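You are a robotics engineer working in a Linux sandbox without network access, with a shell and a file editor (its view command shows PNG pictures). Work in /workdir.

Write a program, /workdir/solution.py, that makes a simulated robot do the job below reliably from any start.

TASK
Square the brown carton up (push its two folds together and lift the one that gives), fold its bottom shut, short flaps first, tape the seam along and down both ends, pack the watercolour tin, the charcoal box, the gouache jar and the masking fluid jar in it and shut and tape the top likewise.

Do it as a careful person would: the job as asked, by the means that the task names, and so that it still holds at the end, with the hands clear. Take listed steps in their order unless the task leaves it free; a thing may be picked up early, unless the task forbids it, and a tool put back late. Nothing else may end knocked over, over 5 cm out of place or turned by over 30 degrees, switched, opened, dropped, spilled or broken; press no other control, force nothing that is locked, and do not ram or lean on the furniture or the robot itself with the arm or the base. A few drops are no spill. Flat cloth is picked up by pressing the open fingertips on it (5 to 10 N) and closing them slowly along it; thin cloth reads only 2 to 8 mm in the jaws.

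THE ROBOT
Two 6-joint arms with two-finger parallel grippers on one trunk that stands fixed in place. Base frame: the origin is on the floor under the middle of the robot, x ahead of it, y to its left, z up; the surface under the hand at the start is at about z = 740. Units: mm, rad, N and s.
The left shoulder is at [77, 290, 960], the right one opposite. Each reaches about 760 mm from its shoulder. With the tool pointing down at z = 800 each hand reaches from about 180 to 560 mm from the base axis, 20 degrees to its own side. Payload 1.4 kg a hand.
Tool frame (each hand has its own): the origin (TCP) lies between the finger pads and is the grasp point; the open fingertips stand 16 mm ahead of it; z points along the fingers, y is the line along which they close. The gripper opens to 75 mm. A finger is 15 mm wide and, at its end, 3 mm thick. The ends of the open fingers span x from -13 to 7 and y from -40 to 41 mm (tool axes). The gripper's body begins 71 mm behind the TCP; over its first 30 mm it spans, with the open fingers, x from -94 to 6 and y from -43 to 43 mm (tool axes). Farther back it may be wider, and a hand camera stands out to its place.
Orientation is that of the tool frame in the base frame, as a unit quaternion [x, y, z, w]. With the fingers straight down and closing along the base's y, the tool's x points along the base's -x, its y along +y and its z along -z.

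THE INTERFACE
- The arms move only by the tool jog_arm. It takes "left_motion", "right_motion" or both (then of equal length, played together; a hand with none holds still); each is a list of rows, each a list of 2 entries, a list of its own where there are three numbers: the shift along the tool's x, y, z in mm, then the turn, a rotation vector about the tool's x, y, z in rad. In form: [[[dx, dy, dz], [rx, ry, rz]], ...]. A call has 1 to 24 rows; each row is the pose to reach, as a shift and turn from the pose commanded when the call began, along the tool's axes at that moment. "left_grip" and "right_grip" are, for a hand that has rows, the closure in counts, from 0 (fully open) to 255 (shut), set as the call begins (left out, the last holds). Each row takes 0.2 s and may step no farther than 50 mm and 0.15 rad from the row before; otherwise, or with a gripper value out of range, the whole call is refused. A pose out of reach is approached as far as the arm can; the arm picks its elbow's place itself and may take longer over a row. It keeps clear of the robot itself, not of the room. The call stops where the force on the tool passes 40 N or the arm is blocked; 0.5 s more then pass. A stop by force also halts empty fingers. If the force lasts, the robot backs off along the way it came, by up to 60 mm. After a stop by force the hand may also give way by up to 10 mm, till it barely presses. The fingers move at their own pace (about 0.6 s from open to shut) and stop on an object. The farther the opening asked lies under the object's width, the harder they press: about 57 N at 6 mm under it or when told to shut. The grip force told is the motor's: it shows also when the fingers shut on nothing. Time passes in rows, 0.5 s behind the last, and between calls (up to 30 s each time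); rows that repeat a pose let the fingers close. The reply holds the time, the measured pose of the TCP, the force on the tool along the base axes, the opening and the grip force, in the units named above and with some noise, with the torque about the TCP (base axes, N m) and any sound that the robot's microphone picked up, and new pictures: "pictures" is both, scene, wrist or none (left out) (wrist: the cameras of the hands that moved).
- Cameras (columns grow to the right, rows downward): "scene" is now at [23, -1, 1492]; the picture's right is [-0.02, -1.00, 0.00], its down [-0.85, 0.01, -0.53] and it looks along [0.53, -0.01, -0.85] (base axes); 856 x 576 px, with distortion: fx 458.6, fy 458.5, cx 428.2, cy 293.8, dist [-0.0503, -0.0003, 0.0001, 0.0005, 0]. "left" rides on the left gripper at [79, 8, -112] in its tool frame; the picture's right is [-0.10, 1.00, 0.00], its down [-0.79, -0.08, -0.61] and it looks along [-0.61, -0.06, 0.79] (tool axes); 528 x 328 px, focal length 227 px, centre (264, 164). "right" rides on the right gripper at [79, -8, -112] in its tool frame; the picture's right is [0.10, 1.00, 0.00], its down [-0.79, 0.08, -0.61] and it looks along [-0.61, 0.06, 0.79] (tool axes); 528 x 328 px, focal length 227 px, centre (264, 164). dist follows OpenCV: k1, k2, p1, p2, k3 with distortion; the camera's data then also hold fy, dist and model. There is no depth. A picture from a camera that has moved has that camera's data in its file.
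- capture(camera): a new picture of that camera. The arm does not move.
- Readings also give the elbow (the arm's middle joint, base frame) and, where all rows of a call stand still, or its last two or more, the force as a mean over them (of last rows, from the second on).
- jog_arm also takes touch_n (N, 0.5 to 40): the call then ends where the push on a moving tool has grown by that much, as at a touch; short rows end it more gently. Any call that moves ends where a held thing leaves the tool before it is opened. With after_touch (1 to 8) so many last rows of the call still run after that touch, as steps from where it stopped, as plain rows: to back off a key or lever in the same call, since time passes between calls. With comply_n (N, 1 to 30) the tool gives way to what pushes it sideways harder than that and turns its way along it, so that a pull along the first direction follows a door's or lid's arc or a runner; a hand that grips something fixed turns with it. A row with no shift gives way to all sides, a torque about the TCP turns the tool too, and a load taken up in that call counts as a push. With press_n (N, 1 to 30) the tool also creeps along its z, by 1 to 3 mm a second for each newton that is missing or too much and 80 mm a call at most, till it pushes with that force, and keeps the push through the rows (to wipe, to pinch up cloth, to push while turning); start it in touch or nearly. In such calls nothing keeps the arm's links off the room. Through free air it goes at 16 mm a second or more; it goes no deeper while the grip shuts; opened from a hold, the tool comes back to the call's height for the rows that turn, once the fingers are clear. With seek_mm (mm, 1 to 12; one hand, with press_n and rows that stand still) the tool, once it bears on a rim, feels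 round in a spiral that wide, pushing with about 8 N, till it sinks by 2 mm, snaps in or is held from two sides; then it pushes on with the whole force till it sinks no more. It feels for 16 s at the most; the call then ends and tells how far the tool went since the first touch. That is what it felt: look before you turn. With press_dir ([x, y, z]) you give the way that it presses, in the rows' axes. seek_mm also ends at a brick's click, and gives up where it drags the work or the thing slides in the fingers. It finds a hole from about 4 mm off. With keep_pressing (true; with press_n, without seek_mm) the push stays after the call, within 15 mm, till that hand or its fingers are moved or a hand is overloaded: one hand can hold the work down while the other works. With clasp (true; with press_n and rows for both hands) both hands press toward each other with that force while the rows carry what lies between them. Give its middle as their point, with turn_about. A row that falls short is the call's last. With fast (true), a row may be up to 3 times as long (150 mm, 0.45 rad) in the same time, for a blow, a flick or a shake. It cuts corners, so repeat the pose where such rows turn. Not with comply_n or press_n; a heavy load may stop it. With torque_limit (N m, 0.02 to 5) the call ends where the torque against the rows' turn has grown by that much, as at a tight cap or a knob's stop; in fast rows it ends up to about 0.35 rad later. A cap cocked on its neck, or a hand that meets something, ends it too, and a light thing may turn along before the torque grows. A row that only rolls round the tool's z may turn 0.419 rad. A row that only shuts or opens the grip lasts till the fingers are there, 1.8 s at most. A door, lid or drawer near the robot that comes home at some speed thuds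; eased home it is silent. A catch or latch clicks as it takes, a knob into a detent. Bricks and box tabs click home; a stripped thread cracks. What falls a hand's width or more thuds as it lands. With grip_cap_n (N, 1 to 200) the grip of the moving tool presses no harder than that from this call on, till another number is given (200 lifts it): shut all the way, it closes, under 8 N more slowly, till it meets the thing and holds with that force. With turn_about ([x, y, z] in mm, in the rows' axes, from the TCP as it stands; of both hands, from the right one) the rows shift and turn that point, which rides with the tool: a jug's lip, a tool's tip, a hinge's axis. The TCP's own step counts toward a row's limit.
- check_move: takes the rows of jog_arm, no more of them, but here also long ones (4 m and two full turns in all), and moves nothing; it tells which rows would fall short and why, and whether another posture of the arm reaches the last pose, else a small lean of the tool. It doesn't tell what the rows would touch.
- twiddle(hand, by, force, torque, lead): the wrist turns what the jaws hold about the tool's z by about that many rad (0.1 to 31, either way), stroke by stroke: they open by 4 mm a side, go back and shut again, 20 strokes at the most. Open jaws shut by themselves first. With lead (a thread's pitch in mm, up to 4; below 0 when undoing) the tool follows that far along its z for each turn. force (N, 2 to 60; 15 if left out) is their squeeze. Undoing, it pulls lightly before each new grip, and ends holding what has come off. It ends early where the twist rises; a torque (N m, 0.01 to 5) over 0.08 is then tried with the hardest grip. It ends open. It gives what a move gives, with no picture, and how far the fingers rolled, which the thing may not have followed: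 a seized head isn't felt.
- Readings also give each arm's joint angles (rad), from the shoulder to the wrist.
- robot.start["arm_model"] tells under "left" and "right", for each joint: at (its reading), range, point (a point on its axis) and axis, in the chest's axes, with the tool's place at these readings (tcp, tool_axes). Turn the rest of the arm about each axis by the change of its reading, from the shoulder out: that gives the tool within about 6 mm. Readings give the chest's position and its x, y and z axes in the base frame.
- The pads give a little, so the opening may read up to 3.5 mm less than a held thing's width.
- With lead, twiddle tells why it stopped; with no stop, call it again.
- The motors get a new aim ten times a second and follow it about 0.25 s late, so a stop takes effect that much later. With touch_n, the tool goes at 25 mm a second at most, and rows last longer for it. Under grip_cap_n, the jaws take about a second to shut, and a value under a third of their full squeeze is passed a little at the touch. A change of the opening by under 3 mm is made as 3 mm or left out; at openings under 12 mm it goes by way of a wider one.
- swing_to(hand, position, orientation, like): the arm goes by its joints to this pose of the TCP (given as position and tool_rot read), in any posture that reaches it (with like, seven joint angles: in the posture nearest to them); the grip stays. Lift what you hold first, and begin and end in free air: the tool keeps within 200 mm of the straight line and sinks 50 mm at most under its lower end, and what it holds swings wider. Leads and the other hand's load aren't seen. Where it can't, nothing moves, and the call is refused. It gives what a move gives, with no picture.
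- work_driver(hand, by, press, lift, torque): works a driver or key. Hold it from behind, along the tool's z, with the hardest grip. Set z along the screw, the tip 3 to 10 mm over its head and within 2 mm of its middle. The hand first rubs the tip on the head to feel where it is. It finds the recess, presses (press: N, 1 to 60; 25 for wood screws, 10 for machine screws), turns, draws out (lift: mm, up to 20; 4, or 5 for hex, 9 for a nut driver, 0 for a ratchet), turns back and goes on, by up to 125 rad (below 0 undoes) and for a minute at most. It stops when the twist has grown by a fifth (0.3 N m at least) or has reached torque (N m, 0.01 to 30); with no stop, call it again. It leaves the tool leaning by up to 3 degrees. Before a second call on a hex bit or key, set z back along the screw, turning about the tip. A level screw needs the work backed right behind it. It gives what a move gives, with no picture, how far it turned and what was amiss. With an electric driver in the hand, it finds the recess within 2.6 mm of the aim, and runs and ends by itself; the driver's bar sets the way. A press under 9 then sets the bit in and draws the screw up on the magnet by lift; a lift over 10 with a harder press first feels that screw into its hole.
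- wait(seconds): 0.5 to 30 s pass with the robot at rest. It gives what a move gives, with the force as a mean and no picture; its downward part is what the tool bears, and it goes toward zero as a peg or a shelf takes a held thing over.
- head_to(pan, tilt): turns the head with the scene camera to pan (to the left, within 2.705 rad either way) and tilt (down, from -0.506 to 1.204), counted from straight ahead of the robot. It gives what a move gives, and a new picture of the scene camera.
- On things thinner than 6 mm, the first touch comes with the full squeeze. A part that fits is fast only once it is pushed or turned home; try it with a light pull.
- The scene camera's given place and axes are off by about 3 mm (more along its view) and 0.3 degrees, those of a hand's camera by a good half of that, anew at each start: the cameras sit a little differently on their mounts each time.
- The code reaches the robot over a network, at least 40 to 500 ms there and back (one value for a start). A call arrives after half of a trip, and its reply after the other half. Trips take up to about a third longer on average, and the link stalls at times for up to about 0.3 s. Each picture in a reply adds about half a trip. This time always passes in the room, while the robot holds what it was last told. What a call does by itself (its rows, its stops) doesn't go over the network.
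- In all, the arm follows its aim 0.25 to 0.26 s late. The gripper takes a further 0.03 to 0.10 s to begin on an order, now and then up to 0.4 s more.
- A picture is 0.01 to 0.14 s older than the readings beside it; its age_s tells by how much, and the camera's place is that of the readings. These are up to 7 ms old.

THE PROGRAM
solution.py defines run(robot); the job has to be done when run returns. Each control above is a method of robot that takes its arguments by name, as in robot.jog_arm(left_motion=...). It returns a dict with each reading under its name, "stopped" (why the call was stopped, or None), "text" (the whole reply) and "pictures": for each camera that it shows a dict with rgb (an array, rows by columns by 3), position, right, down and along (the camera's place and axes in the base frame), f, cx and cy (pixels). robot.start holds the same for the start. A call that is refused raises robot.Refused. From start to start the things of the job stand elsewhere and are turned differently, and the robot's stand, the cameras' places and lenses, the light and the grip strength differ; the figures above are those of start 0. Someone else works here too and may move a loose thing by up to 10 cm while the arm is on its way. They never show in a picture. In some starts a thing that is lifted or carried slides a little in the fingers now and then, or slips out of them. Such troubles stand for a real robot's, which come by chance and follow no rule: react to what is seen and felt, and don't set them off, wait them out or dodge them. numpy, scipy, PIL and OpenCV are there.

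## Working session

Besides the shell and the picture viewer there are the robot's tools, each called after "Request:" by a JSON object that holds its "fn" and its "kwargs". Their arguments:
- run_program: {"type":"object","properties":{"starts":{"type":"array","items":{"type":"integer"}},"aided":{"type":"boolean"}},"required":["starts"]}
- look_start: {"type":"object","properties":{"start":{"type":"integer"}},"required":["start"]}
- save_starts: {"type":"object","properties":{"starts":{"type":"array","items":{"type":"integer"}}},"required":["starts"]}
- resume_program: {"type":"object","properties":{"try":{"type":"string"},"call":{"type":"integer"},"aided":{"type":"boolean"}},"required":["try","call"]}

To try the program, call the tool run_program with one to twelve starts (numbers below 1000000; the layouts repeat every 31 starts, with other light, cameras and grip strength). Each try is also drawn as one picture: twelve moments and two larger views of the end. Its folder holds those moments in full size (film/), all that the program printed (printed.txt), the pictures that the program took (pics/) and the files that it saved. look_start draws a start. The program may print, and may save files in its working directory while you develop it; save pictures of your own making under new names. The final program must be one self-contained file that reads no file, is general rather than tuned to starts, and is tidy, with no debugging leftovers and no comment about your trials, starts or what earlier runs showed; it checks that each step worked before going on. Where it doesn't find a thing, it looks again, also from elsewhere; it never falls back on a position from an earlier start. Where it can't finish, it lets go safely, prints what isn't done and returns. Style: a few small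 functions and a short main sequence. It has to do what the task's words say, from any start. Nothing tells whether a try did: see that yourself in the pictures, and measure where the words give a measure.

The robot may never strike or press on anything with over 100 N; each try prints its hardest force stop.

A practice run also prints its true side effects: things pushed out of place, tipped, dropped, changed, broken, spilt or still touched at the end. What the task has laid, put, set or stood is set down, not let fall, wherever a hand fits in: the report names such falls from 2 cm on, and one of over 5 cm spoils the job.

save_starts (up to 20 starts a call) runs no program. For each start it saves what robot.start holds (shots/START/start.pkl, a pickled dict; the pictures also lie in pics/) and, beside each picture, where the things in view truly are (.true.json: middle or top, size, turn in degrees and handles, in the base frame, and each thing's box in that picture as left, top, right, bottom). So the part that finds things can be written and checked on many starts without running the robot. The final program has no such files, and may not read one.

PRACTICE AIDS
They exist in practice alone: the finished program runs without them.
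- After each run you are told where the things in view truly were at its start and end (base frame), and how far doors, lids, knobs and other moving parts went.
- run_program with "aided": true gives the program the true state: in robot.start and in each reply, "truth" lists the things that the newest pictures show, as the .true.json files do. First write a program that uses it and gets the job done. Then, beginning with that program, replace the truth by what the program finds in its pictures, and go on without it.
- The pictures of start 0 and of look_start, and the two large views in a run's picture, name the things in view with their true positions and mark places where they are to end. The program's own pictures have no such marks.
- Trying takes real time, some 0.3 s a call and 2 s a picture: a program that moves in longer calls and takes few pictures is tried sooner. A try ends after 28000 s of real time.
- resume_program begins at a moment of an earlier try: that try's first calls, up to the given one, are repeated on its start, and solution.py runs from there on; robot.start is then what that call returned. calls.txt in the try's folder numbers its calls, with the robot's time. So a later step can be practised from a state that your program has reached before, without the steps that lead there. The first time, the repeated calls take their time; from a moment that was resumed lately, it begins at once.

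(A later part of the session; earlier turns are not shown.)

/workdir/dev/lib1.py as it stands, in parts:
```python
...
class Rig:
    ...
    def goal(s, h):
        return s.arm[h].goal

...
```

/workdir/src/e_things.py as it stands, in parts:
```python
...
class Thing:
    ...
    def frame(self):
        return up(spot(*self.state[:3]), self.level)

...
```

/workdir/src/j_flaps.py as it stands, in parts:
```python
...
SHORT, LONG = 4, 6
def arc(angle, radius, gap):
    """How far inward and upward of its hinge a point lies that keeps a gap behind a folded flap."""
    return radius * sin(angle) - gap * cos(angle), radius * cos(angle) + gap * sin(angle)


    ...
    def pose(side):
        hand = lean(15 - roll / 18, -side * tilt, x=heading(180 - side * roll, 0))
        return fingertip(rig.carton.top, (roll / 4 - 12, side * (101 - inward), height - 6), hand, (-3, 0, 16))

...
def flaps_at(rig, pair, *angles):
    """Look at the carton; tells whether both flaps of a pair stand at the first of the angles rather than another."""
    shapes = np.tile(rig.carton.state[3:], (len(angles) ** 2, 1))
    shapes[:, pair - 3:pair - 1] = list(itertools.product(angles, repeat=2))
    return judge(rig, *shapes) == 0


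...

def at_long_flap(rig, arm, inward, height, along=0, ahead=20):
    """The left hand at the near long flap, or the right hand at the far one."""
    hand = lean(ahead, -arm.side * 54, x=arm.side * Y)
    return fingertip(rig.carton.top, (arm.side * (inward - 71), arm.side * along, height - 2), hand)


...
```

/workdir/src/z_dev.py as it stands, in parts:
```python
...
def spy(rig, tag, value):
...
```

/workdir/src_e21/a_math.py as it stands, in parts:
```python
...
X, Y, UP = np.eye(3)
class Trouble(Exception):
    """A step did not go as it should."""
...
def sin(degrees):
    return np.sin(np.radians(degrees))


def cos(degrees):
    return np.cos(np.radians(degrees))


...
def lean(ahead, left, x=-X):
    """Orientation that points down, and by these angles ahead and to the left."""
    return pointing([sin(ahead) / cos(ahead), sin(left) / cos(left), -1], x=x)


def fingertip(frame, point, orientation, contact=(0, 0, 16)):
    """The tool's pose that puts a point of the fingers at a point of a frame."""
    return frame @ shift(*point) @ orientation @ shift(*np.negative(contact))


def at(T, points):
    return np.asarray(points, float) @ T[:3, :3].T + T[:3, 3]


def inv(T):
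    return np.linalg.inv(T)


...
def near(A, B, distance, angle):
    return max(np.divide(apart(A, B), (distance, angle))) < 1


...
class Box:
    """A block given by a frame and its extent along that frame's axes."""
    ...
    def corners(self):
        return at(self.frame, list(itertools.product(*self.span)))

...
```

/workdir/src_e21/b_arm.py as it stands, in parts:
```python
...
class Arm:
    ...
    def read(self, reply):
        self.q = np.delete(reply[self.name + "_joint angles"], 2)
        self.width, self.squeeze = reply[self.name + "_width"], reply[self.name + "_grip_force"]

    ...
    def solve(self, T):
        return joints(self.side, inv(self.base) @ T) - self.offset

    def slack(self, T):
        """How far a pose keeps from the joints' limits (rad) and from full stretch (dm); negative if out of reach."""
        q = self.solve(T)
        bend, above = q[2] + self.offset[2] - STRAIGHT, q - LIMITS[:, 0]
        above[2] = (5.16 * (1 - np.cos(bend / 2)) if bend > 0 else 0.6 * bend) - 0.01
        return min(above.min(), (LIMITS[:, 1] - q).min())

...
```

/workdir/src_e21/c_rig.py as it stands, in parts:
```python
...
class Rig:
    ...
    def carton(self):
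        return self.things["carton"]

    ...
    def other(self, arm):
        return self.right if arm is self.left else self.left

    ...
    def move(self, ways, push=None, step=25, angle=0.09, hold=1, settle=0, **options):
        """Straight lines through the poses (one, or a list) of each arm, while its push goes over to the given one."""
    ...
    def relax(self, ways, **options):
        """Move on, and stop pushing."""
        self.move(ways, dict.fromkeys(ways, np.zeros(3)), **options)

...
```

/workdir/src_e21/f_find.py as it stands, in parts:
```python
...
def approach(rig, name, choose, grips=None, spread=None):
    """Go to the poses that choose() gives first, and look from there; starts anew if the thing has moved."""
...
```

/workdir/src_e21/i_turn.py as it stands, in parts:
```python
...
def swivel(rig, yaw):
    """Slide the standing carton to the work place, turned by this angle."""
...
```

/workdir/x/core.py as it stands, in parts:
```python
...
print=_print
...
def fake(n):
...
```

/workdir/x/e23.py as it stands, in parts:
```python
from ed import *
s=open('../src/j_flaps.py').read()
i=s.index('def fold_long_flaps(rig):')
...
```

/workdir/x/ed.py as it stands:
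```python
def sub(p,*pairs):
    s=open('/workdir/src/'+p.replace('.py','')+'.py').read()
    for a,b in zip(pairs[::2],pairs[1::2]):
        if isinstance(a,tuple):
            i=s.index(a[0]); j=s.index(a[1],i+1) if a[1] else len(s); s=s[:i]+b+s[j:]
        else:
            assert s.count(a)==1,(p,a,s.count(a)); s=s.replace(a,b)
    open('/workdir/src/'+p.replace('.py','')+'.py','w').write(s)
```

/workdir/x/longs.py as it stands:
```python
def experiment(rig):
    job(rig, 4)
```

Request:
{"fn": "run_program", "kwargs": {"starts": [1016,1012,1013,1015,1017,1018,1019,1021,1000,1001], "aided": true}}

```text
start 1016: the program ran to its end; ended at 828 s after 460 calls; force stops 1, the hardest at 40 N; side effects: none; picture: runs/094_start1016/film.png
truly, at the start (base frame, mm): brown carton middle [436.0, -149.0, 742.0], turned -75.0 degrees; watercolour tin middle [519.0, 96.0, 751.0], turned -38.0 degrees; brown carton inside top [393.0, -161.0, 813.0], turned -75.0 degrees; charcoal box middle [362.0, 94.0, 753.0], turned -24.0 degrees; gouache jar middle [458.0, 201.0, 761.0], turned 18.0 degrees; masking fluid jar middle [695.0, 24.0, 761.0], turned -28.0 degrees; brown carton left bottom flap middle [349.0, -142.0, 748.0], turned to 0.0 degrees (shut 90.0, open 0.0); brown carton front bottom flap middle [353.0, -172.0, 742.0], turned to 0.0 degrees (shut 90.0, open 0.0); brown carton back bottom flap middle [389.0, -307.0, 751.0], turned to 0.0 degrees (shut 90.0, open 0.0); brown carton left wall middle [428.0, -120.0, 748.0], turned to 2.0 degrees (shut 90.0, open 0.0); brown carton back wall middle [472.0, -284.0, 751.0], turned to 178.0 degrees (shut 90.0, open 0.0); brown carton left top flap middle [508.0, -99.0, 748.0], turned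 to 0.0 degrees (shut 90.0, open 0.0); brown carton front top flap middle [519.0, -127.0, 742.0], turned to 0.0 degrees (shut 90.0, open 0.0); brown carton back top flap middle [556.0, -262.0, 751.0], turned to 0.0 degrees (shut 90.0, open 0.0); red tape gun middle [508.0, -511.0, 769.0], turned 33.0 degrees
truly, at the end (base frame, mm): brown carton middle [340.0, -80.0, 861.0], turned -89.0 degrees; frame side middle [422.0, -754.0, 827.0], turned -90.0 degrees; frame side middle [422.0, -821.0, 827.0], turned 90.0 degrees; wooden holder middle [422.0, -788.0, 753.0], turned -90.0 degrees; red tape gun middle [508.0, -511.0, 769.0], turned 33.0 degrees
truly, parts that move: brown carton left bottom flap turns from 90 (shut) to 0 (open) degrees: 0 at the start, 0 to 165.3 on the way, 93.4 at the end; brown carton front bottom flap turns from 90 (shut) to 0 (open) degrees: 0 at the start, -0.5 to 90.4 on the way, 49.5 at the end; brown carton back bottom flap turns from 90 (shut) to 0 (open) degrees: 0 at the start, -0.2 to 90.3 on the way, 47.3 at the end; brown carton left wall turns from 90 (shut) to 0 (open) degrees: 2 at the start, 2 to 135 on the way, 87.2 at the end; brown carton back wall turns from 90 (shut) to 0 (open) degrees: 178 at the start, 45 to 178 on the way, 92.8 at the end; brown carton left top flap turns from 90 (shut) to 0 (open) degrees: 0 at the start, 0 to 0.9 on the way, 0.7 at the end; brown carton front top flap turns from 90 (shut) to 0 (open) degrees: 0 at the start, -4.2 to 17.4 on the way, 4.8 at the end; brown carton back top flap turns from 90 (shut) to 0 (open) degrees: 0 at the start, 0 to 4.5 on the way, 1.2 at the end
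DONE cpu 40

start 1012: the program ran to its end; ended at 347 s after 230 calls; force stops 0; side effects: none; picture: runs/094_start1012/film.png
truly, at the start (base frame, mm): watercolour tin middle [477.0, -48.0, 751.0], turned 78.0 degrees; brown carton inside top [387.0, -230.0, 813.0], turned -90.0 degrees; charcoal box middle [352.0, 55.0, 753.0], turned -1.0 degrees; gouache jar middle [583.0, -108.0, 761.0], turned 179.0 degrees; masking fluid jar middle [314.0, -47.0, 761.0], turned 114.0 degrees; brown carton left bottom flap middle [350.0, -200.0, 748.0], turned to 0.0 degrees (shut 90.0, open 0.0); brown carton front bottom flap middle [346.0, -230.0, 742.0], turned to 0.0 degrees (shut 90.0, open 0.0); brown carton left wall middle [432.0, -200.0, 748.0], turned to 2.0 degrees (shut 90.0, open 0.0); brown carton back bottom flap middle [346.0, -370.0, 751.0], turned to 0.0 degrees (shut 90.0, open 0.0); brown carton back wall middle [432.0, -370.0, 751.0], turned to 178.0 degrees (shut 90.0, open 0.0); brown carton left top flap middle [514.0, -200.0, 748.0], turned to 0.0 degrees (shut 90.0, open 0.0); brown carton front top flap middle [518.0, -230.0, 742.0], turned to 0.0 degrees (shut 90.0, open 0.0); brown carton back top flap middle [518.0, -370.0, 751.0], turned to 0.0 degrees (shut 90.0, open 0.0)
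truly, at the end (base frame, mm): brown carton middle [370.0, -114.0, 861.0], turned -98.0 degrees; red tape gun middle [466.0, -616.0, 769.0], turned 10.0 degrees; frame side middle [372.0, -854.0, 827.0], turned -90.0 degrees; frame side middle [372.0, -921.0, 827.0], turned 90.0 degrees; wooden holder middle [372.0, -888.0, 753.0], turned -90.0 degrees; brown carton right wall middle [427.0, -228.0, 861.0], turned to 87.2 degrees (shut 90.0, open 0.0); brown carton right bottom flap middle [433.0, -193.0, 909.0], turned to 89.2 degrees (shut 90.0, open 0.0)
truly, parts that move: brown carton left bottom flap turns from 90 (shut) to 0 (open) degrees: 0 at the start, 0 to 163.8 on the way, 88.6 at the end; brown carton front bottom flap turns from 90 (shut) to 0 (open) degrees: 0 at the start, 0 to 49.8 on the way, 20.9 at the end; brown carton left wall turns from 90 (shut) to 0 (open) degrees: 2 at the start, 2 to 135 on the way, 87.2 at the end; brown carton back bottom flap turns from 90 (shut) to 0 (open) degrees: 0 at the start, 0 to 90.3 on the way, 47.9 at the end; brown carton back wall turns from 90 (shut) to 0 (open) degrees: 178 at the start, 45 to 178 on the way, 92.8 at the end; brown carton left top flap turns from 90 (shut) to 0 (open) degrees: 0 at the start, 0 to 1 on the way, 1 at the end; brown carton front top flap turns from 90 (shut) to 0 (open) degrees: 0 at the start, -5.5 to 2.4 on the way, 1.6 at the end; brown carton back top flap turns from 90 (shut) to 0 (open) degrees: 0 at the start, 0 to 4.9 on the way, 1.2 at the end
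DONE cpu 23

start 1013: the program ran to its end; ended at 446 s after 288 calls; force stops 0; side effects: none; picture: runs/094_start1013/film.png
truly, at the start (base frame, mm): watercolour tin middle [463.0, 86.0, 751.0], turned -104.0 degrees; brown carton inside top [465.0, -111.0, 813.0], turned -94.0 degrees; charcoal box middle [330.0, 95.0, 753.0], turned 14.0 degrees; gouache jar middle [623.0, 57.0, 761.0], turned -134.0 degrees; masking fluid jar middle [468.0, 174.0, 761.0], turned -171.0 degrees; brown carton back bottom flap middle [414.0, -248.0, 751.0], turned to 0.0 degrees (shut 90.0, open 0.0); brown carton front bottom flap middle [423.0, -108.0, 742.0], turned to 0.0 degrees (shut 90.0, open 0.0); brown carton left bottom flap middle [429.0, -79.0, 748.0], turned to 0.0 degrees (shut 90.0, open 0.0); brown carton back wall middle [500.0, -254.0, 751.0], turned to 178.0 degrees (shut 90.0, open 0.0); brown carton left wall middle [511.0, -84.0, 748.0], turned to 2.0 degrees (shut 90.0, open 0.0); brown carton back top flap middle [586.0, -260.0, 751.0], turned to 0.0 degrees (shut 90.0, open 0.0); brown carton front top flap middle [596.0, -120.0, 742.0], turned to 0.0 degrees (shut 90.0, open 0.0); brown carton left top flap middle [594.0, -90.0, 748.0], turned to 0.0 degrees (shut 90.0, open 0.0); red tape gun middle [486.0, -451.0, 769.0], turned 28.0 degrees
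truly, at the end (base frame, mm): brown carton middle [402.0, -26.0, 861.0], turned -118.0 degrees; frame side middle [372.0, -754.0, 827.0], turned -90.0 degrees; wooden holder middle [372.0, -788.0, 753.0], turned -90.0 degrees; red tape gun middle [486.0, -451.0, 769.0], turned 28.0 degrees; glazing sheet middle [525.0, -780.0, 808.0], turned -90.0 degrees
truly, parts that move: brown carton back bottom flap turns from 90 (shut) to 0 (open) degrees: 0 at the start, 0 to 90.3 on the way, 39.6 at the end; brown carton front bottom flap turns from 90 (shut) to 0 (open) degrees: 0 at the start, -2.7 to 14 on the way, -1.4 at the end; brown carton left bottom flap turns from 90 (shut) to 0 (open) degrees: 0 at the start, 0 to 163 on the way, 90 at the end; brown carton back wall turns from 90 (shut) to 0 (open) degrees: 178 at the start, 45 to 178 on the way, 92.8 at the end; brown carton left wall turns from 90 (shut) to 0 (open) degrees: 2 at the start, 2 to 135 on the way, 87.2 at the end; brown carton back top flap turns from 90 (shut) to 0 (open) degrees: 0 at the start, 0 to 10.7 on the way, 0.2 at the end; brown carton front top flap turns from 90 (shut) to 0 (open) degrees: 0 at the start, -14.9 to 1.2 on the way, 0 at the end; brown carton left top flap turns from 90 (shut) to 0 (open) degrees: 0 at the start, 0 to 1.4 on the way, 1.2 at the end
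DONE cpu 31

start 1015: the program ran to its end; ended at 305 s after 196 calls; force stops 0; side effects: none; picture: runs/094_start1015/film.png
truly, at the start (base frame, mm): watercolour tin middle [421.0, 26.0, 751.0], turned -104.0 degrees; brown carton inside top [476.0, -145.0, 813.0], turned -109.0 degrees; charcoal box middle [434.0, 170.0, 753.0], turned -88.0 degrees; gouache jar middle [537.0, 68.0, 761.0], turned -62.0 degrees; masking fluid jar middle [549.0, 199.0, 761.0], turned 154.0 degrees; brown carton back bottom flap middle [391.0, -264.0, 751.0], turned to 0.0 degrees (shut 90.0, open 0.0); brown carton right bottom flap middle [385.0, -294.0, 744.0], turned to -0.0 degrees (shut 90.0, open 0.0); brown carton front bottom flap middle [437.0, -132.0, 742.0], turned to 0.0 degrees (shut 90.0, open 0.0); brown carton left bottom flap middle [450.0, -104.0, 748.0], turned to 0.0 degrees (shut 90.0, open 0.0); brown carton back wall middle [472.0, -292.0, 751.0], turned to 178.0 degrees (shut 90.0, open 0.0); brown carton left wall middle [528.0, -131.0, 748.0], turned to 2.0 degrees (shut 90.0, open 0.0); brown carton back top flap middle [554.0, -320.0, 751.0], turned to 0.0 degrees (shut 90.0, open 0.0); brown carton front top flap middle [600.0, -188.0, 742.0], turned to 0.0 degrees (shut 90.0, open 0.0); brown carton left top flap middle [606.0, -158.0, 748.0], turned to 0.0 degrees (shut 90.0, open 0.0)
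truly, at the end (base frame, mm): brown carton middle [343.0, -126.0, 857.0], turned -91.0 degrees; frame side middle [472.0, -754.0, 827.0], turned -90.0 degrees; frame side middle [472.0, -821.0, 827.0], turned 90.0 degrees; wooden holder middle [472.0, -788.0, 753.0], turned -90.0 degrees; brown carton right wall middle [413.0, -233.0, 859.0], turned to 87.2 degrees (shut 90.0, open 0.0); brown carton right bottom flap middle [414.0, -197.0, 907.0], turned to 88.8 degrees (shut 90.0, open 0.0)
truly, parts that move: brown carton back bottom flap turns from 90 (shut) to 0 (open) degrees: 0 at the start, 0 to 90.3 on the way, 45.7 at the end; brown carton right bottom flap turns from 90 (shut) to 0 (open) degrees: -0 at the start, -0 to 161.1 on the way, 88.8 at the end; brown carton front bottom flap turns from 90 (shut) to 0 (open) degrees: 0 at the start, 0 to 90.3 on the way, 47.6 at the end; brown carton left bottom flap turns from 90 (shut) to 0 (open) degrees: 0 at the start, 0 to 163.4 on the way, 90.3 at the end; brown carton back wall turns from 90 (shut) to 0 (open) degrees: 178 at the start, 45 to 178 on the way, 92.8 at the end; brown carton left wall turns from 90 (shut) to 0 (open) degrees: 2 at the start, 2 to 135 on the way, 87.2 at the end; brown carton back top flap turns from 90 (shut) to 0 (open) degrees: 0 at the start, 0 to 2.8 on the way, 1.3 at the end; brown carton front top flap turns from 90 (shut) to 0 (open) degrees: 0 at the start, -3.3 to 0.1 on the way, -2.1 at the end
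DONE cpu 19

start 1017: the program ran to its end; ended at 317 s after 173 calls; force stops 0; side effects: none; picture: runs/094_start1017/film.png
truly, at the start (base frame, mm): watercolour tin middle [325.0, 141.0, 751.0], turned -78.0 degrees; brown carton inside top [353.0, -174.0, 813.0], turned -75.0 degrees; charcoal box middle [499.0, 56.0, 753.0], turned 106.0 degrees; gouache jar middle [550.0, 205.0, 761.0], turned -135.0 degrees; masking fluid jar middle [625.0, 161.0, 761.0], turned 7.0 degrees; brown carton left bottom flap middle [309.0, -155.0, 748.0], turned to 0.0 degrees (shut 90.0, open 0.0); brown carton front bottom flap middle [313.0, -185.0, 742.0], turned to 0.0 degrees (shut 90.0, open 0.0); brown carton left wall middle [388.0, -134.0, 748.0], turned to 2.0 degrees (shut 90.0, open 0.0); brown carton left top flap middle [468.0, -113.0, 748.0], turned to 0.0 degrees (shut 90.0, open 0.0); brown carton back bottom flap middle [349.0, -320.0, 751.0], turned to 0.0 degrees (shut 90.0, open 0.0); brown carton back wall middle [432.0, -298.0, 751.0], turned to 178.0 degrees (shut 90.0, open 0.0); brown carton back top flap middle [515.0, -276.0, 751.0], turned to 0.0 degrees (shut 90.0, open 0.0)
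truly, at the end (base frame, mm): brown carton middle [365.0, -115.0, 861.0], turned -98.0 degrees; frame side middle [372.0, -754.0, 827.0], turned -90.0 degrees; frame side middle [372.0, -821.0, 827.0], turned 90.0 degrees; wooden holder middle [372.0, -788.0, 753.0], turned -90.0 degrees; glazing sheet middle [525.0, -780.0, 808.0], turned -90.0 degrees; red tape gun middle [550.0, -549.0, 769.0], turned 15.0 degrees; brown carton right wall middle [421.0, -229.0, 861.0], turned to 87.2 degrees (shut 90.0, open 0.0)
truly, parts that move: brown carton left bottom flap turns from 90 (shut) to 0 (open) degrees: 0 at the start, 0 to 163 on the way, 91.8 at the end; brown carton front bottom flap turns from 90 (shut) to 0 (open) degrees: 0 at the start, 0 to 52.1 on the way, 21.4 at the end; brown carton left wall turns from 90 (shut) to 0 (open) degrees: 2 at the start, 2 to 135 on the way, 87.2 at the end; brown carton left top flap turns from 90 (shut) to 0 (open) degrees: 0 at the start, 0 to 1.7 on the way, 1.2 at the end; brown carton back bottom flap turns from 90 (shut) to 0 (open) degrees: 0 at the start, 0 to 90.4 on the way, 48.8 at the end; brown carton back wall turns from 90 (shut) to 0 (open) degrees: 178 at the start, 45 to 178 on the way, 92.8 at the end; brown carton back top flap turns from 90 (shut) to 0 (open) degrees: 0 at the start, 0 to 2.4 on the way, 1.5 at the end; brown carton front top flap turns from 90 (shut) to 0 (open) degrees: 0 at the start, -9 to 2.1 on the way, 0.6 at the end
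DONE cpu 16

start 1018: the program ran to its end; ended at 614 s after 443 calls; force stops 0; side effects: none; picture: runs/094_start1018/film.png
truly, at the start (base frame, mm): watercolour tin middle [426.0, 112.0, 751.0], turned 55.0 degrees; brown carton inside top [481.0, -69.0, 813.0], turned -121.0 degrees; charcoal box middle [301.0, 169.0, 753.0], turned -164.0 degrees; gouache jar middle [584.0, 148.0, 761.0], turned -58.0 degrees; masking fluid jar middle [407.0, 221.0, 761.0], turned 148.0 degrees; brown carton back bottom flap middle [374.0, -168.0, 751.0], turned to 0.0 degrees (shut 90.0, open 0.0); brown carton right bottom flap middle [362.0, -196.0, 744.0], turned to -0.0 degrees (shut 90.0, open 0.0); brown carton left bottom flap middle [464.0, -24.0, 748.0], turned to 0.0 degrees (shut 90.0, open 0.0); brown carton front bottom flap middle [445.0, -48.0, 742.0], turned to 0.0 degrees (shut 90.0, open 0.0); brown carton back wall middle [449.0, -212.0, 751.0], turned to 178.0 degrees (shut 90.0, open 0.0); brown carton left wall middle [535.0, -66.0, 748.0], turned to 2.0 degrees (shut 90.0, open 0.0); brown carton back top flap middle [523.0, -256.0, 751.0], turned to 0.0 degrees (shut 90.0, open 0.0); brown carton front top flap middle [594.0, -135.0, 742.0], turned to 0.0 degrees (shut 90.0, open 0.0); brown carton left top flap middle [606.0, -107.0, 748.0], turned to 0.0 degrees (shut 90.0, open 0.0)
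truly, at the end (base frame, mm): brown carton middle [373.0, -41.0, 861.0], turned -109.0 degrees; frame side middle [372.0, -704.0, 827.0], turned -90.0 degrees; frame side middle [372.0, -771.0, 827.0], turned 90.0 degrees; wooden holder middle [372.0, -737.0, 753.0], turned -90.0 degrees; red tape gun middle [444.0, -459.0, 769.0], turned 1.0 degrees; glazing sheet middle [525.0, -730.0, 808.0], turned -90.0 degrees; small picture middle [585.0, -730.0, 808.0], turned -90.0 degrees; slotted stand middle [557.0, -730.0, 754.0], turned -90.0 degrees
truly, parts that move: brown carton back bottom flap turns from 90 (shut) to 0 (open) degrees: 0 at the start, -0.4 to 90.3 on the way, 40.8 at the end; brown carton right bottom flap turns from 90 (shut) to 0 (open) degrees: -0 at the start, -0 to 163.2 on the way, 93.4 at the end; brown carton left bottom flap turns from 90 (shut) to 0 (open) degrees: 0 at the start, 0 to 164 on the way, 88.7 at the end; brown carton front bottom flap turns from 90 (shut) to 0 (open) degrees: 0 at the start, -2.9 to 13.5 on the way, -1.4 at the end; brown carton back wall turns from 90 (shut) to 0 (open) degrees: 178 at the start, 45 to 178 on the way, 92.8 at the end; brown carton left wall turns from 90 (shut) to 0 (open) degrees: 2 at the start, 2 to 135 on the way, 87.5 at the end; brown carton back top flap turns from 90 (shut) to 0 (open) degrees: 0 at the start, 0 to 7 on the way, 0.4 at the end; brown carton front top flap turns from 90 (shut) to 0 (open) degrees: 0 at the start, -11.7 to 1.9 on the way, -0.2 at the end
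ERR Trouble("a long flap doesn't stay bent") ['experiment:2292', 'job:2287', 'attempt:2089', 'fold_long_flaps:1768'] cpu 31

start 1019: the program ran to its end; ended at 354 s after 191 calls; force stops 0; side effects: none; picture: runs/094_start1019/film.png
truly, at the start (base frame, mm): watercolour tin middle [401.0, 261.0, 751.0], turned 52.0 degrees; brown carton inside top [467.0, -21.0, 813.0], turned -99.0 degrees; charcoal box middle [662.0, 229.0, 753.0], turned -99.0 degrees; gouache jar middle [543.0, 241.0, 761.0], turned -160.0 degrees; masking fluid jar middle [499.0, 330.0, 761.0], turned 160.0 degrees; brown carton front bottom flap middle [426.0, -14.0, 742.0], turned to 0.0 degrees (shut 90.0, open 0.0); brown carton left bottom flap middle [434.0, 15.0, 748.0], turned to 0.0 degrees (shut 90.0, open 0.0); brown carton back bottom flap middle [405.0, -153.0, 751.0], turned to 0.0 degrees (shut 90.0, open 0.0); brown carton left wall middle [516.0, 2.0, 748.0], turned to 2.0 degrees (shut 90.0, open 0.0); brown carton back wall middle [490.0, -166.0, 751.0], turned to 178.0 degrees (shut 90.0, open 0.0); brown carton left top flap middle [597.0, -10.0, 748.0], turned to 0.0 degrees (shut 90.0, open 0.0); brown carton front top flap middle [597.0, -40.0, 742.0], turned to 0.0 degrees (shut 90.0, open 0.0); brown carton back top flap middle [576.0, -179.0, 751.0], turned to 0.0 degrees (shut 90.0, open 0.0)
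truly, at the end (base frame, mm): brown carton middle [446.0, -33.0, 861.0], turned -130.0 degrees; frame side middle [422.0, -654.0, 827.0], turned -90.0 degrees; frame side middle [422.0, -721.0, 827.0], turned 90.0 degrees; wooden holder middle [422.0, -687.0, 753.0], turned -90.0 degrees; glazing sheet middle [575.0, -680.0, 808.0], turned -90.0 degrees; red tape gun middle [516.0, -416.0, 769.0], turned 10.0 degrees
truly, parts that move: brown carton front bottom flap turns from 90 (shut) to 0 (open) degrees: 0 at the start, -0.2 to 29.4 on the way, 7.8 at the end; brown carton left bottom flap turns from 90 (shut) to 0 (open) degrees: 0 at the start, 0 to 164.4 on the way, 91.9 at the end; brown carton back bottom flap turns from 90 (shut) to 0 (open) degrees: 0 at the start, 0 to 90.4 on the way, 48.3 at the end; brown carton left wall turns from 90 (shut) to 0 (open) degrees: 2 at the start, 2 to 135 on the way, 87.2 at the end; brown carton back wall turns from 90 (shut) to 0 (open) degrees: 178 at the start, 45 to 178 on the way, 92.8 at the end; brown carton left top flap turns from 90 (shut) to 0 (open) degrees: 0 at the start, 0 to 1.4 on the way, 1.2 at the end; brown carton front top flap turns from 90 (shut) to 0 (open) degrees: 0 at the start, -8.8 to 1.5 on the way, -0.8 at the end; brown carton back top flap turns from 90 (shut) to 0 (open) degrees: 0 at the start, -0.1 to 5.7 on the way, 1.6 at the end
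DONE cpu 15

start 1021: the program ran to its end; ended at 336 s after 215 calls; force stops 0; side effects: none; picture: runs/094_start1021/film.png
truly, at the start (base frame, mm): brown carton middle [425.0, -136.0, 742.0], turned -55.0 degrees; watercolour tin middle [378.0, 75.0, 751.0], turned -19.0 degrees; brown carton inside top [388.0, -162.0, 813.0], turned -55.0 degrees; charcoal box middle [500.0, 85.0, 753.0], turned -69.0 degrees; gouache jar middle [505.0, 186.0, 761.0], turned -91.0 degrees; masking fluid jar middle [422.0, 186.0, 761.0], turned 106.0 degrees; brown carton left bottom flap middle [340.0, -159.0, 748.0], turned to 0.0 degrees (shut 90.0, open 0.0); brown carton front bottom flap middle [354.0, -186.0, 742.0], turned to 0.0 degrees (shut 90.0, open 0.0); brown carton left wall middle [407.0, -111.0, 748.0], turned to 2.0 degrees (shut 90.0, open 0.0); brown carton left top flap middle [475.0, -64.0, 748.0], turned to 0.0 degrees (shut 90.0, open 0.0); brown carton front top flap middle [495.0, -86.0, 742.0], turned to 0.0 degrees (shut 90.0, open 0.0); brown carton back bottom flap middle [434.0, -300.0, 751.0], turned to 0.0 degrees (shut 90.0, open 0.0); brown carton back wall middle [505.0, -250.0, 751.0], turned to 178.0 degrees (shut 90.0, open 0.0); brown carton back top flap middle [576.0, -201.0, 751.0], turned to 0.0 degrees (shut 90.0, open 0.0)
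truly, at the end (base frame, mm): brown carton middle [370.0, -122.0, 861.0], turned -97.0 degrees; frame side middle [422.0, -754.0, 827.0], turned -90.0 degrees; frame side middle [422.0, -821.0, 827.0], turned 90.0 degrees; wooden holder middle [422.0, -787.0, 753.0], turned -90.0 degrees; red tape gun middle [496.0, -549.0, 769.0], turned 20.0 degrees; brown carton right wall middle [429.0, -235.0, 861.0], turned to 87.2 degrees (shut 90.0, open 0.0); glazing sheet middle [575.0, -780.0, 808.0], turned -90.0 degrees
truly, parts that move: brown carton left bottom flap turns from 90 (shut) to 0 (open) degrees: 0 at the start, 0 to 164.4 on the way, 90.2 at the end; brown carton front bottom flap turns from 90 (shut) to 0 (open) degrees: 0 at the start, -2 to 44.4 on the way, 19.4 at the end; brown carton left wall turns from 90 (shut) to 0 (open) degrees: 2 at the start, 2 to 135 on the way, 87.2 at the end; brown carton left top flap turns from 90 (shut) to 0 (open) degrees: 0 at the start, 0 to 0.9 on the way, 0.9 at the end; brown carton front top flap turns from 90 (shut) to 0 (open) degrees: 0 at the start, -6.5 to 1.2 on the way, 0.4 at the end; brown carton back bottom flap turns from 90 (shut) to 0 (open) degrees: 0 at the start, -1.5 to 90.4 on the way, 48.5 at the end; brown carton back wall turns from 90 (shut) to 0 (open) degrees: 178 at the start, 45 to 178 on the way, 92.8 at the end; brown carton back top flap turns from 90 (shut) to 0 (open) degrees: 0 at the start, 0 to 1.5 on the way, 1.5 at the end
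DONE cpu 24

start 1000: the program ran to its end; ended at 442 s after 230 calls; force stops 0; side effects: none; picture: runs/094_start1000/film.png
truly, at the start (base frame, mm): watercolour tin middle [426.0, -52.0, 751.0], turned -84.0 degrees; brown carton inside top [552.0, -171.0, 813.0], turned -152.0 degrees; charcoal box middle [491.0, 69.0, 753.0], turned -146.0 degrees; gouache jar middle [673.0, -51.0, 761.0], turned -110.0 degrees; masking fluid jar middle [639.0, 26.0, 761.0], turned 14.0 degrees; brown carton back bottom flap middle [409.0, -200.0, 751.0], turned to 0.0 degrees (shut 90.0, open 0.0); brown carton back wall middle [450.0, -276.0, 751.0], turned to 178.0 degrees (shut 90.0, open 0.0); brown carton front bottom flap middle [533.0, -134.0, 742.0], turned to 0.0 degrees (shut 90.0, open 0.0); brown carton back top flap middle [490.0, -352.0, 751.0], turned to 0.0 degrees (shut 90.0, open 0.0); brown carton left bottom flap middle [561.0, -123.0, 748.0], turned to 0.0 degrees (shut 90.0, open 0.0); brown carton left wall middle [600.0, -196.0, 748.0], turned to 2.0 degrees (shut 90.0, open 0.0); brown carton left top flap middle [639.0, -269.0, 748.0], turned to 0.0 degrees (shut 90.0, open 0.0)
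truly, at the end (base frame, mm): brown carton middle [339.0, -121.0, 857.0], turned -93.0 degrees; red tape gun middle [535.0, -634.0, 769.0], turned 8.0 degrees; brown carton right wall middle [405.0, -230.0, 859.0], turned to 87.2 degrees (shut 90.0, open 0.0); frame side middle [472.0, -854.0, 827.0], turned -90.0 degrees; brown carton right bottom flap middle [407.0, -194.0, 906.0], turned to 89.9 degrees (shut 90.0, open 0.0)
truly, parts that move: brown carton back bottom flap turns from 90 (shut) to 0 (open) degrees: 0 at the start, 0 to 81.7 on the way, 41.2 at the end; brown carton back wall turns from 90 (shut) to 0 (open) degrees: 178 at the start, 45 to 178 on the way, 92.8 at the end; brown carton front bottom flap turns from 90 (shut) to 0 (open) degrees: 0 at the start, 0 to 90.4 on the way, 48.1 at the end; brown carton back top flap turns from 90 (shut) to 0 (open) degrees: 0 at the start, 0 to 2.5 on the way, 1.5 at the end; brown carton left bottom flap turns from 90 (shut) to 0 (open) degrees: 0 at the start, 0 to 165.2 on the way, 93.1 at the end; brown carton left wall turns from 90 (shut) to 0 (open) degrees: 2 at the start, 2 to 135 on the way, 87.2 at the end; brown carton left top flap turns from 90 (shut) to 0 (open) degrees: 0 at the start, 0 to 1 on the way, -0 at the end; brown carton front top flap turns from 90 (shut) to 0 (open) degrees: 0 at the start, -3.4 to 0.6 on the way, -1.5 at the end
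DONE cpu 22

start 1001: the program ran to its end; ended at 342 s after 223 calls; force stops 0; side effects: none; picture: runs/094_start1001/film.png
truly, at the start (base frame, mm): brown carton middle [527.0, -119.0, 742.0], turned -112.0 degrees; watercolour tin middle [431.0, 147.0, 751.0], turned -105.0 degrees; brown carton inside top [486.0, -102.0, 813.0], turned -112.0 degrees; charcoal box middle [539.0, 268.0, 753.0], turned 90.0 degrees; gouache jar middle [560.0, 110.0, 761.0], turned -83.0 degrees; masking fluid jar middle [566.0, 188.0, 761.0], turned 133.0 degrees; brown carton back bottom flap middle [394.0, -215.0, 751.0], turned to 0.0 degrees (shut 90.0, open 0.0); brown carton front bottom flap middle [448.0, -86.0, 742.0], turned to 0.0 degrees (shut 90.0, open 0.0); brown carton left bottom flap middle [463.0, -60.0, 748.0], turned to 0.0 degrees (shut 90.0, open 0.0); brown carton back wall middle [474.0, -248.0, 751.0], turned to 178.0 degrees (shut 90.0, open 0.0); brown carton left wall middle [539.0, -91.0, 748.0], turned to 2.0 degrees (shut 90.0, open 0.0); brown carton back top flap middle [554.0, -281.0, 751.0], turned to 0.0 degrees (shut 90.0, open 0.0); brown carton left top flap middle [615.0, -123.0, 748.0], turned to 0.0 degrees (shut 90.0, open 0.0); brown carton front top flap middle [607.0, -152.0, 742.0], turned to 0.0 degrees (shut 90.0, open 0.0)
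truly, at the end (base frame, mm): brown carton middle [387.0, -30.0, 861.0], turned -116.0 degrees; frame side middle [422.0, -704.0, 827.0], turned -90.0 degrees; frame side middle [422.0, -771.0, 827.0], turned 90.0 degrees; wooden holder middle [422.0, -737.0, 753.0], turned -90.0 degrees; red tape gun middle [475.0, -470.0, 769.0], turned 10.0 degrees; glazing sheet middle [575.0, -730.0, 808.0], turned -90.0 degrees
truly, parts that move: brown carton back bottom flap turns from 90 (shut) to 0 (open) degrees: 0 at the start, 0 to 90.3 on the way, 47.3 at the end; brown carton front bottom flap turns from 90 (shut) to 0 (open) degrees: 0 at the start, -6.1 to 14.1 on the way, -1.1 at the end; brown carton left bottom flap turns from 90 (shut) to 0 (open) degrees: 0 at the start, 0 to 162.4 on the way, 89.6 at the end; brown carton back wall turns from 90 (shut) to 0 (open) degrees: 178 at the start, 45 to 178 on the way, 92.8 at the end; brown carton left wall turns from 90 (shut) to 0 (open) degrees: 2 at the start, 2 to 135 on the way, 87.2 at the end; brown carton back top flap turns from 90 (shut) to 0 (open) degrees: 0 at the start, -0.1 to 8.4 on the way, 1.4 at the end; brown carton left top flap turns from 90 (shut) to 0 (open) degrees: 0 at the start, 0 to 0 on the way, 0 at the end; brown carton front top flap turns from 90 (shut) to 0 (open) degrees: 0 at the start, -13.2 to 1 on the way, -0.8 at the end
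DONE cpu 19
```

```bash
cd /workdir; for s in 1013 1012 1015; do echo $s; grep -E "longs|Trouble" runs/094_start$s/log.txt | head -17 | cut -c1-150; done
```

```text
1013
  longs #220 f_:3 b_:3 ft:1 bt:0 wall 337,-38,861 -90.0 | tip -77,-9,56 off 0,-2,2 | tip 79,7,54 off 2,-1,1 
  longs #221 f_:8 b_:10 ft:0 bt:1 wall 340,-35,861 -91.0 | tip -69,-6,55 off 1,0,2 | tip 70,7,56 off 1,1,2 
  longs #222 f_:12 b_:18 ft:0 bt:1 wall 343,-35,861 -92.0 | tip -61,-5,54 off -1,-1,2 | tip 60,6,53 off 1,2,1 
  longs #223 f_:14 b_:34 ft:-1 bt:2 wall 351,-34,861 -94.0 | tip -54,-5,47 off -4,-3,-1 | tip 50,3,45 off -2,0,-4 
  longs #224 f_:5 b_:33 ft:-1 bt:2 wall 360,-34,861 -94.0 | tip -55,3,19 off -13,2,-18 | tip 55,3,51 off 1,-1,0 
  longs #225 f_:5 b_:31 ft:-4 bt:3 wall 366,-32,861 -95.0 | tip -50,7,9 off -17,5,-18 | tip 63,3,52 off 3,-1,-1 
  longs #226 f_:5 b_:28 ft:-9 bt:5 wall 373,-33,861 -94.0 | tip -45,6,8 off -18,4,-9 | tip 73,3,53 off 5,-3,0 
  longs #227 f_:6 b_:23 ft:-14 bt:10 wall 384,-36,860 -93.0 | tip -35,0,7 off -11,-2,4 | tip 91,2,56 off 9,-5,3 
  longs #230 f_:1 b_:16 ft:0 bt:0 wall 371,-27,861 -96.0 | tip -119,-19,26 off -3,1,-3 | tip 66,9,59 off 6,-2,6 436,-36,-5,88,92,92,12,50
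  longs #233 f_:1 b_:15 ft:0 bt:0 wall 371,-27,862 -96.0 | tip -71,-3,-8 off 5,-1,4 | tip 75,6,55 off -2,-2,2 
  longs #234 f_:2 b_:29 ft:0 bt:0 wall 370,-26,861 -97.0 | tip -70,-2,-8 off 6,0,5 | tip 56,6,48 off -6,1,-5 
  longs #235 f_:1 b_:37 ft:0 bt:0 wall 368,-27,861 -98.0 | tip -71,-2,-9 off 6,0,4 | tip 45,0,41 off -5,-1,-6 
  longs #236 f_:1 b_:41 ft:1 bt:0 wall 368,-27,861 -98.0 | tip -71,-2,-9 off 6,0,4 | tip 41,0,37 off 0,0,-1 
  longs #237 f_:1 b_:57 ft:1 bt:0 wall 368,-27,861 -99.0 | tip -72,-3,-9 off 5,-1,4 | tip 32,-1,27 off 0,1,-1 
  longs #238 f_:1 b_:73 ft:1 bt:0 wall 368,-27,861 -99.0 | tip -73,-3,-9 off 4,-1,4 | tip 27,-1,17 off 2,1,0 
  longs #239 f_:1 b_:90 ft:1 bt:0 wall 368,-27,861 -99.0 | tip -74,-3,-10 off 3,-1,3 | tip 25,-3,2 off 2,-1,-1 
Trouble: a long flap doesn't stay bent.
1012
  longs #203 f_:3 b_:4 ft:1 bt:1 wall 338,-121,861 -92.0 | tip -79,-8,54 off -1,-1,1 | tip 82,7,56 off 5,0,3 
  longs #204 f_:7 b_:11 ft:0 bt:1 wall 342,-118,861 -94.0 | tip -69,-5,54 off 1,1,1 | tip 74,6,56 off 5,0,3 
  longs #205 f_:12 b_:21 ft:0 bt:1 wall 346,-118,861 -95.0 | tip -62,-4,53 off -1,0,1 | tip 63,6,53 off 4,1,1 
  longs #206 f_:18 b_:34 ft:-1 bt:1 wall 350,-118,861 -96.0 | tip -52,-4,51 off -2,-2,4 | tip 51,4,45 off 0,2,-4 
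  longs #207 f_:35 b_:33 ft:-1 bt:1 wall 351,-118,861 -96.0 | tip -40,-4,43 off 1,-4,5 | tip 53,4,47 off -1,1,-4 
  longs #208 f_:49 b_:31 ft:-2 bt:1 wall 355,-118,861 -95.0 | tip -37,-3,28 off -4,-4,-1 | tip 58,5,49 off -2,1,-3 
  longs #209 f_:43 b_:28 ft:-4 bt:1 wall 363,-119,861 -95.0 | tip -40,-6,19 off -13,-6,2 | tip 71,6,51 off 3,0,-2 
  longs #210 f_:23 b_:23 ft:-5 bt:1 wall 377,-118,861 -94.0 | tip -42,-4,3 off -18,-4,-1 | tip 90,8,56 off 8,0,4 
  longs #213 f_:23 b_:19 ft:0 bt:1 wall 372,-111,861 -96.0 | tip -124,-14,26 off -3,2,-3 | tip 65,6,58 off 8,1,6 441,-122,-6,89,92,92,17,50
  longs #216 f_:23 b_:16 ft:0 bt:1 wall 373,-112,861 -95.0 | tip -73,-3,-8 off 3,-1,4 | tip 75,10,55 off -2,3,2 
  longs #217 f_:23 b_:29 ft:0 bt:1 wall 373,-112,861 -96.0 | tip -72,-3,-8 off 4,-1,5 | tip 56,8,49 off -5,4,-3 
  longs #218 f_:23 b_:37 ft:0 bt:1 wall 372,-113,861 -97.0 | tip -72,-3,-7 off 4,-1,6 | tip 45,6,43 off -4,4,-4 
  longs #219 f_:23 b_:50 ft:2 bt:1 wall 370,-113,861 -98.0 | tip -74,-5,-7 off 3,-3,6 | tip 36,3,34 off -4,4,-3 
  longs #220 f_:23 b_:69 ft:2 bt:1 wall 370,-113,861 -98.0 | tip -75,-5,-8 off 2,-2,5 | tip 25,0,21 off -6,3,-7 
  longs #221 f_:20 b_:90 ft:2 bt:1 wall 370,-113,861 -98.0 | tip -75,-5,-8 off 2,-2,5 | tip 13,-4,3 off -13,-1,-14 
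  longs #222 f_:20 b_:90 ft:1 bt:1 wall 371,-113,861 -98.0 | tip -76,-6,-8 off 0,-3,5 | tip 21,-1,2 off -1,0,-2 
1015
  longs #169 f_:2 b_:2 ft:-1 bt:1 wall 340,-124,857 -89.0 | tip -78,-9,55 off -1,-1,1 | tip 78,8,58 off 1,1,4 
  longs #170 f_:7 b_:9 ft:-1 bt:1 wall 343,-123,857 -90.0 | tip -68,-6,54 off 1,0,1 | tip 71,8,58 off 2,2,4 
  longs #171 f_:12 b_:16 ft:-1 bt:1 wall 344,-124,857 -90.0 | tip -63,-7,53 off -3,-3,0 | tip 62,7,55 off 2,3,3 
  longs #172 f_:19 b_:25 ft:-2 bt:1 wall 344,-124,857 -90.0 | tip -57,-6,49 off -6,-5,2 | tip 51,6,51 off -1,3,1 
  longs #173 f_:38 b_:25 ft:-2 bt:1 wall 344,-124,857 -90.0 | tip -47,-6,40 off -5,-7,3 | tip 51,6,50 off -3,3,-1 
  longs #174 f_:59 b_:21 ft:-2 bt:1 wall 344,-124,857 -90.0 | tip -38,-2,26 off -5,-3,-3 | tip 57,6,53 off -3,2,0 
  longs #175 f_:87 b_:15 ft:-2 bt:1 wall 344,-124,857 -90.0 | tip -27,6,7 off 0,5,-10 | tip 65,7,55 off -3,1,2 
  longs #176 f_:90 b_:10 ft:-2 bt:1 wall 344,-124,857 -90.0 | tip -25,1,5 off -2,0,1 | tip 80,9,51 off -2,1,-2 
  longs #179 f_:47 b_:10 ft:-1 bt:1 wall 344,-124,857 -90.0 | tip -100,-3,26 off -2,1,-3 | tip 79,11,50 off -1,1,-2 417,-129,1,87,92,92,13,50
  longs #182 f_:47 b_:11 ft:-1 bt:1 wall 344,-125,857 -90.0 | tip -77,-5,-6 off -1,-2,6 | tip 74,10,53 off -3,3,-1 
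  longs #183 f_:47 b_:21 ft:-1 bt:1 wall 344,-125,857 -90.0 | tip -76,-4,-6 off 1,-2,6 | tip 58,8,53 off -4,3,0 
  longs #184 f_:47 b_:33 ft:-2 bt:1 wall 343,-126,857 -91.0 | tip -76,-4,-7 off 1,-1,6 | tip 41,6,44 off -8,4,-3 
  longs #185 f_:47 b_:42 ft:-2 bt:1 wall 343,-126,857 -91.0 | tip -76,-4,-6 off 1,-2,6 | tip 35,5,38 off -6,5,1 
  longs #186 f_:47 b_:64 ft:-2 bt:1 wall 343,-126,857 -91.0 | tip -76,-4,-7 off 0,-2,6 | tip 22,3,22 off -9,4,-6 
  longs #187 f_:47 b_:81 ft:-2 bt:1 wall 343,-126,857 -91.0 | tip -77,-5,-6 off 0,-3,6 | tip 15,-1,8 off -10,1,-9 
  longs #188 f_:56 b_:90 ft:-2 bt:1 wall 343,-126,857 -91.0 | tip -78,-6,-6 off -1,-3,6 | tip 22,-2,-2 off -1,0,-5 
```

```bash
cd /workdir/x; cat > t65.py <<'E'
from core import *
rig=fake(24)
for turns in (1,3):
  for x,y,yaw in ((410,-40,0),(410,-125,0),(445,-40,-10),(445,-125,10),(445,-40,10),(380,-125,-10)):
    rig.carton.state[:]=x,y,yaw,88,92,92,0,0,turns
    print(turns,x,y,yaw,' R',[round(rig.right.slack(at_long_flap(rig,rig.right,-5,-12,-4,a)),2) for a in (20,10,0,-10,-20,-30)],' L',[round(rig.left.slack(at_long_flap(rig,rig.left,-5,-12,-4,a)),2) for a in (20,30)])
rig.carton.state[:]=410,-80,0,88,92,92,0,0,1
for a in (20,10,0,-10,-20):
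    T=at_long_flap(rig,rig.right,-5,-12,-4,a)
    print(a, at(inv(rig.carton.top)@T, Box(np.eye(4),(-94,6),(-43,43),(-101,-71)).corners())[[6,7,4,5]].round(), rig.right.solve(T).round(2))
E
python3 t65.py; grep -h "^SNAP 4\|carton \[" ../runs/094_start10*/log.txt | grep -A0 "carton \[" | awk '{print $2,$3}' | sort | uniq | head -0
```

```text
1 410 -40 0  R [np.float64(0.81), np.float64(0.73), np.float64(0.66), np.float64(0.54), np.float64(0.18), np.float64(-0.31)]  L [np.float64(0.78), np.float64(0.69)]
1 410 -125 0  R [np.float64(0.69), np.float64(0.64), np.float64(0.61), np.float64(0.34), np.float64(-0.0), np.float64(-0.51)]  L [np.float64(1.05), np.float64(0.98)]
1 445 -40 -10  R [np.float64(0.92), np.float64(0.81), np.float64(0.73), np.float64(0.58), np.float64(0.24), np.float64(-0.11)]  L [np.float64(0.87), np.float64(0.81)]
1 445 -125 10  R [np.float64(0.46), np.float64(0.45), np.float64(0.15), np.float64(-0.36), np.float64(-0.66), np.float64(-0.95)]  L [np.float64(1.18), np.float64(1.14)]
1 445 -40 10  R [np.float64(0.69), np.float64(0.55), np.float64(0.19), np.float64(-0.16), np.float64(-0.5), np.float64(-0.84)]  L [np.float64(0.89), np.float64(0.82)]
1 380 -125 -10  R [np.float64(0.8), np.float64(0.72), np.float64(0.65), np.float64(0.61), np.float64(0.46), np.float64(0.15)]  L [np.float64(0.97), np.float64(0.87)]
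3 410 -40 0  R [np.float64(0.81), np.float64(0.73), np.float64(0.66), np.float64(0.61), np.float64(0.34), np.float64(-0.12)]  L [np.float64(0.67), np.float64(0.59)]
3 410 -125 0  R [np.float64(0.69), np.float64(0.64), np.float64(0.61), np.float64(0.56), np.float64(0.23), np.float64(-0.31)]  L [np.float64(0.96), np.float64(0.9)]
3 445 -40 -10  R [np.float64(0.92), np.float64(0.81), np.float64(0.73), np.float64(0.66), np.float64(0.4), np.float64(0.01)]  L [np.float64(0.84), np.float64(0.71)]
3 445 -125 10  R [np.float64(0.46), np.float64(0.45), np.float64(0.39), np.float64(-0.05), np.float64(-0.47), np.float64(-0.77)]  L [np.float64(1.09), np.float64(1.06)]
3 445 -40 10  R [np.float64(0.69), np.float64(0.64), np.float64(0.36), np.float64(-0.01), np.float64(-0.31), np.float64(-0.67)]  L [np.float64(0.79), np.float64(0.73)]
3 380 -125 -10  R [np.float64(0.78), np.float64(0.72), np.float64(0.65), np.float64(0.61), np.float64(0.58), np.float64(0.36)]  L [np.float64(0.87), np.float64(0.78)]
20 [[ 13. -92.  34.]
 [ 19. -68.  17.]
 [ 94. -92.  63.]
 [100. -68.  46.]] [ 0.3  0.4  1.9  0.3  0.8 -1.2]
10 [[ 22. -94.  42.]
 [ 26. -70.  25.]
 [107. -94.  57.]
 [110. -70.  40.]] [ 0.2  0.5  1.7  0.5  0.7 -1.2]
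0 [[ 33. -94.  50.]
 [ 33. -70.  32.]
 [119. -94.  50.]
 [119. -70.  32.]] [ 0.2  0.6  1.4  0.8  0.7 -1.2]
-10 [[ 45. -94.  57.]
 [ 42. -70.  40.]
 [130. -94.  42.]
 [126. -70.  25.]] [ 0.2  0.8  1.2  1.1  0.6 -1.2]
-20 [[ 58. -92.  63.]
 [ 52. -68.  46.]
 [139. -92.  34.]
 [133. -68.  17.]] [ 0.2  1.   0.8  1.4  0.6 -1.2]
```

```bash
cd /workdir/x; cat > e24.py <<'E'
from ed import *
s=open('../src/j_flaps.py').read()
i=s.index('def at_long_flap(')
s=s[:i]+'''def at_long_flap(rig, arm, inward, height, along, ahead=20):
    """The left hand at the near long flap, or the right hand at the far one."""
    hand = lean(ahead, -arm.side * 54, x=arm.side * Y)
    return fingertip(rig.carton.top, (arm.side * (inward - 71), arm.side * along, height - 2), hand)


def fold_long_flap(rig, hand):
    """Fold a hand's long flap down; it springs half way back.

    The fingertips slide on the card, and the carton on the table. So the hand pushes square to its flap, while the
    other one holds against it at the opposite wall."""
    carton, brace = rig.carton, rig.other(hand)

    def overhead(arm):
        return at_long_flap(rig, arm, -24, 98, 20)

    def at_wall(gap, height=-14):
        return at_long_flap(rig, brace, 1.5 * brace.side - 6.5 - gap, height, -4, 19 + 11 * brace.side)

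    approach(rig, "carton", lambda: [{arm: overhead(arm) for arm in rig.arms}], 0)
    rig.move({hand: at_long_flap(rig, hand, -22, 56, -9), brace: [at_wall(20, 40), at_wall(10)]}, settle=1)
    for angle, force in (0, 1), (10, 4), (20, 6), (32, 7), (45, 7), (60, 7), (75, 7), (92, 8):
        point = *arc(angle, np.interp(angle, (25, 45), (54, 49)), 6), np.interp(angle, (0, 50), (-9, 0))
        inward = force * cos(angle) * hand.side * carton.frame[:3, 0]
        rig.move({hand: at_long_flap(rig, hand, *point), brace: at_wall(0)},
                 {hand: inward - force * sin(angle) * UP, brace: -0.8 * inward}, step=10)
        spy(rig, "longs", 0)
    if hand.pose[2, 3] > hand.goal[2, 3] + 13 or not all(near(arm.pose, arm.goal, 18, 0.2) for arm in rig.arms):
        raise Trouble("a long flap doesn't go down")
    rig.relax({hand: at_long_flap(rig, hand, 36, 72, 10), brace: at_wall(14)}, step=12, hold=0)
    rig.move({hand: overhead(hand), brace: [at_wall(20, 40), overhead(brace)]})
    carton.state[LONG + (hand is rig.left)] = 48


def fold_long_flaps(rig):
    flaps_at(rig, LONG, 0, 22, 48)
    if not near(rig.carton.frame, rig.work, 35, 0.2):
        swivel(rig, 0)
    fold_long_flap(rig, rig.right)
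    fold_long_flap(rig, rig.left)
    if not flaps_at(rig, LONG, 50, 0):
        raise Trouble("a long flap doesn't stay bent")
'''
open('../src/j_flaps.py','w').write(s)
E
python3 e24.py; timeout 280 python3 dry2.py 24 2>&1 | tail -8 | cut -c1-400; cd ..; ./mk.sh x/longs.py
```

```text
24 t=1058 cpu 38 1 pick l leaflet (4, [692, 26, 791]); 5 carry l trunk (4, [339, 1, 885]); 6 carry l trunk (4, [343, 5, 885]); 18 carry l trunk (-7, [294, -8, 814]); 18 lay_tape r trunk (-1, [210, 62, 931])
```

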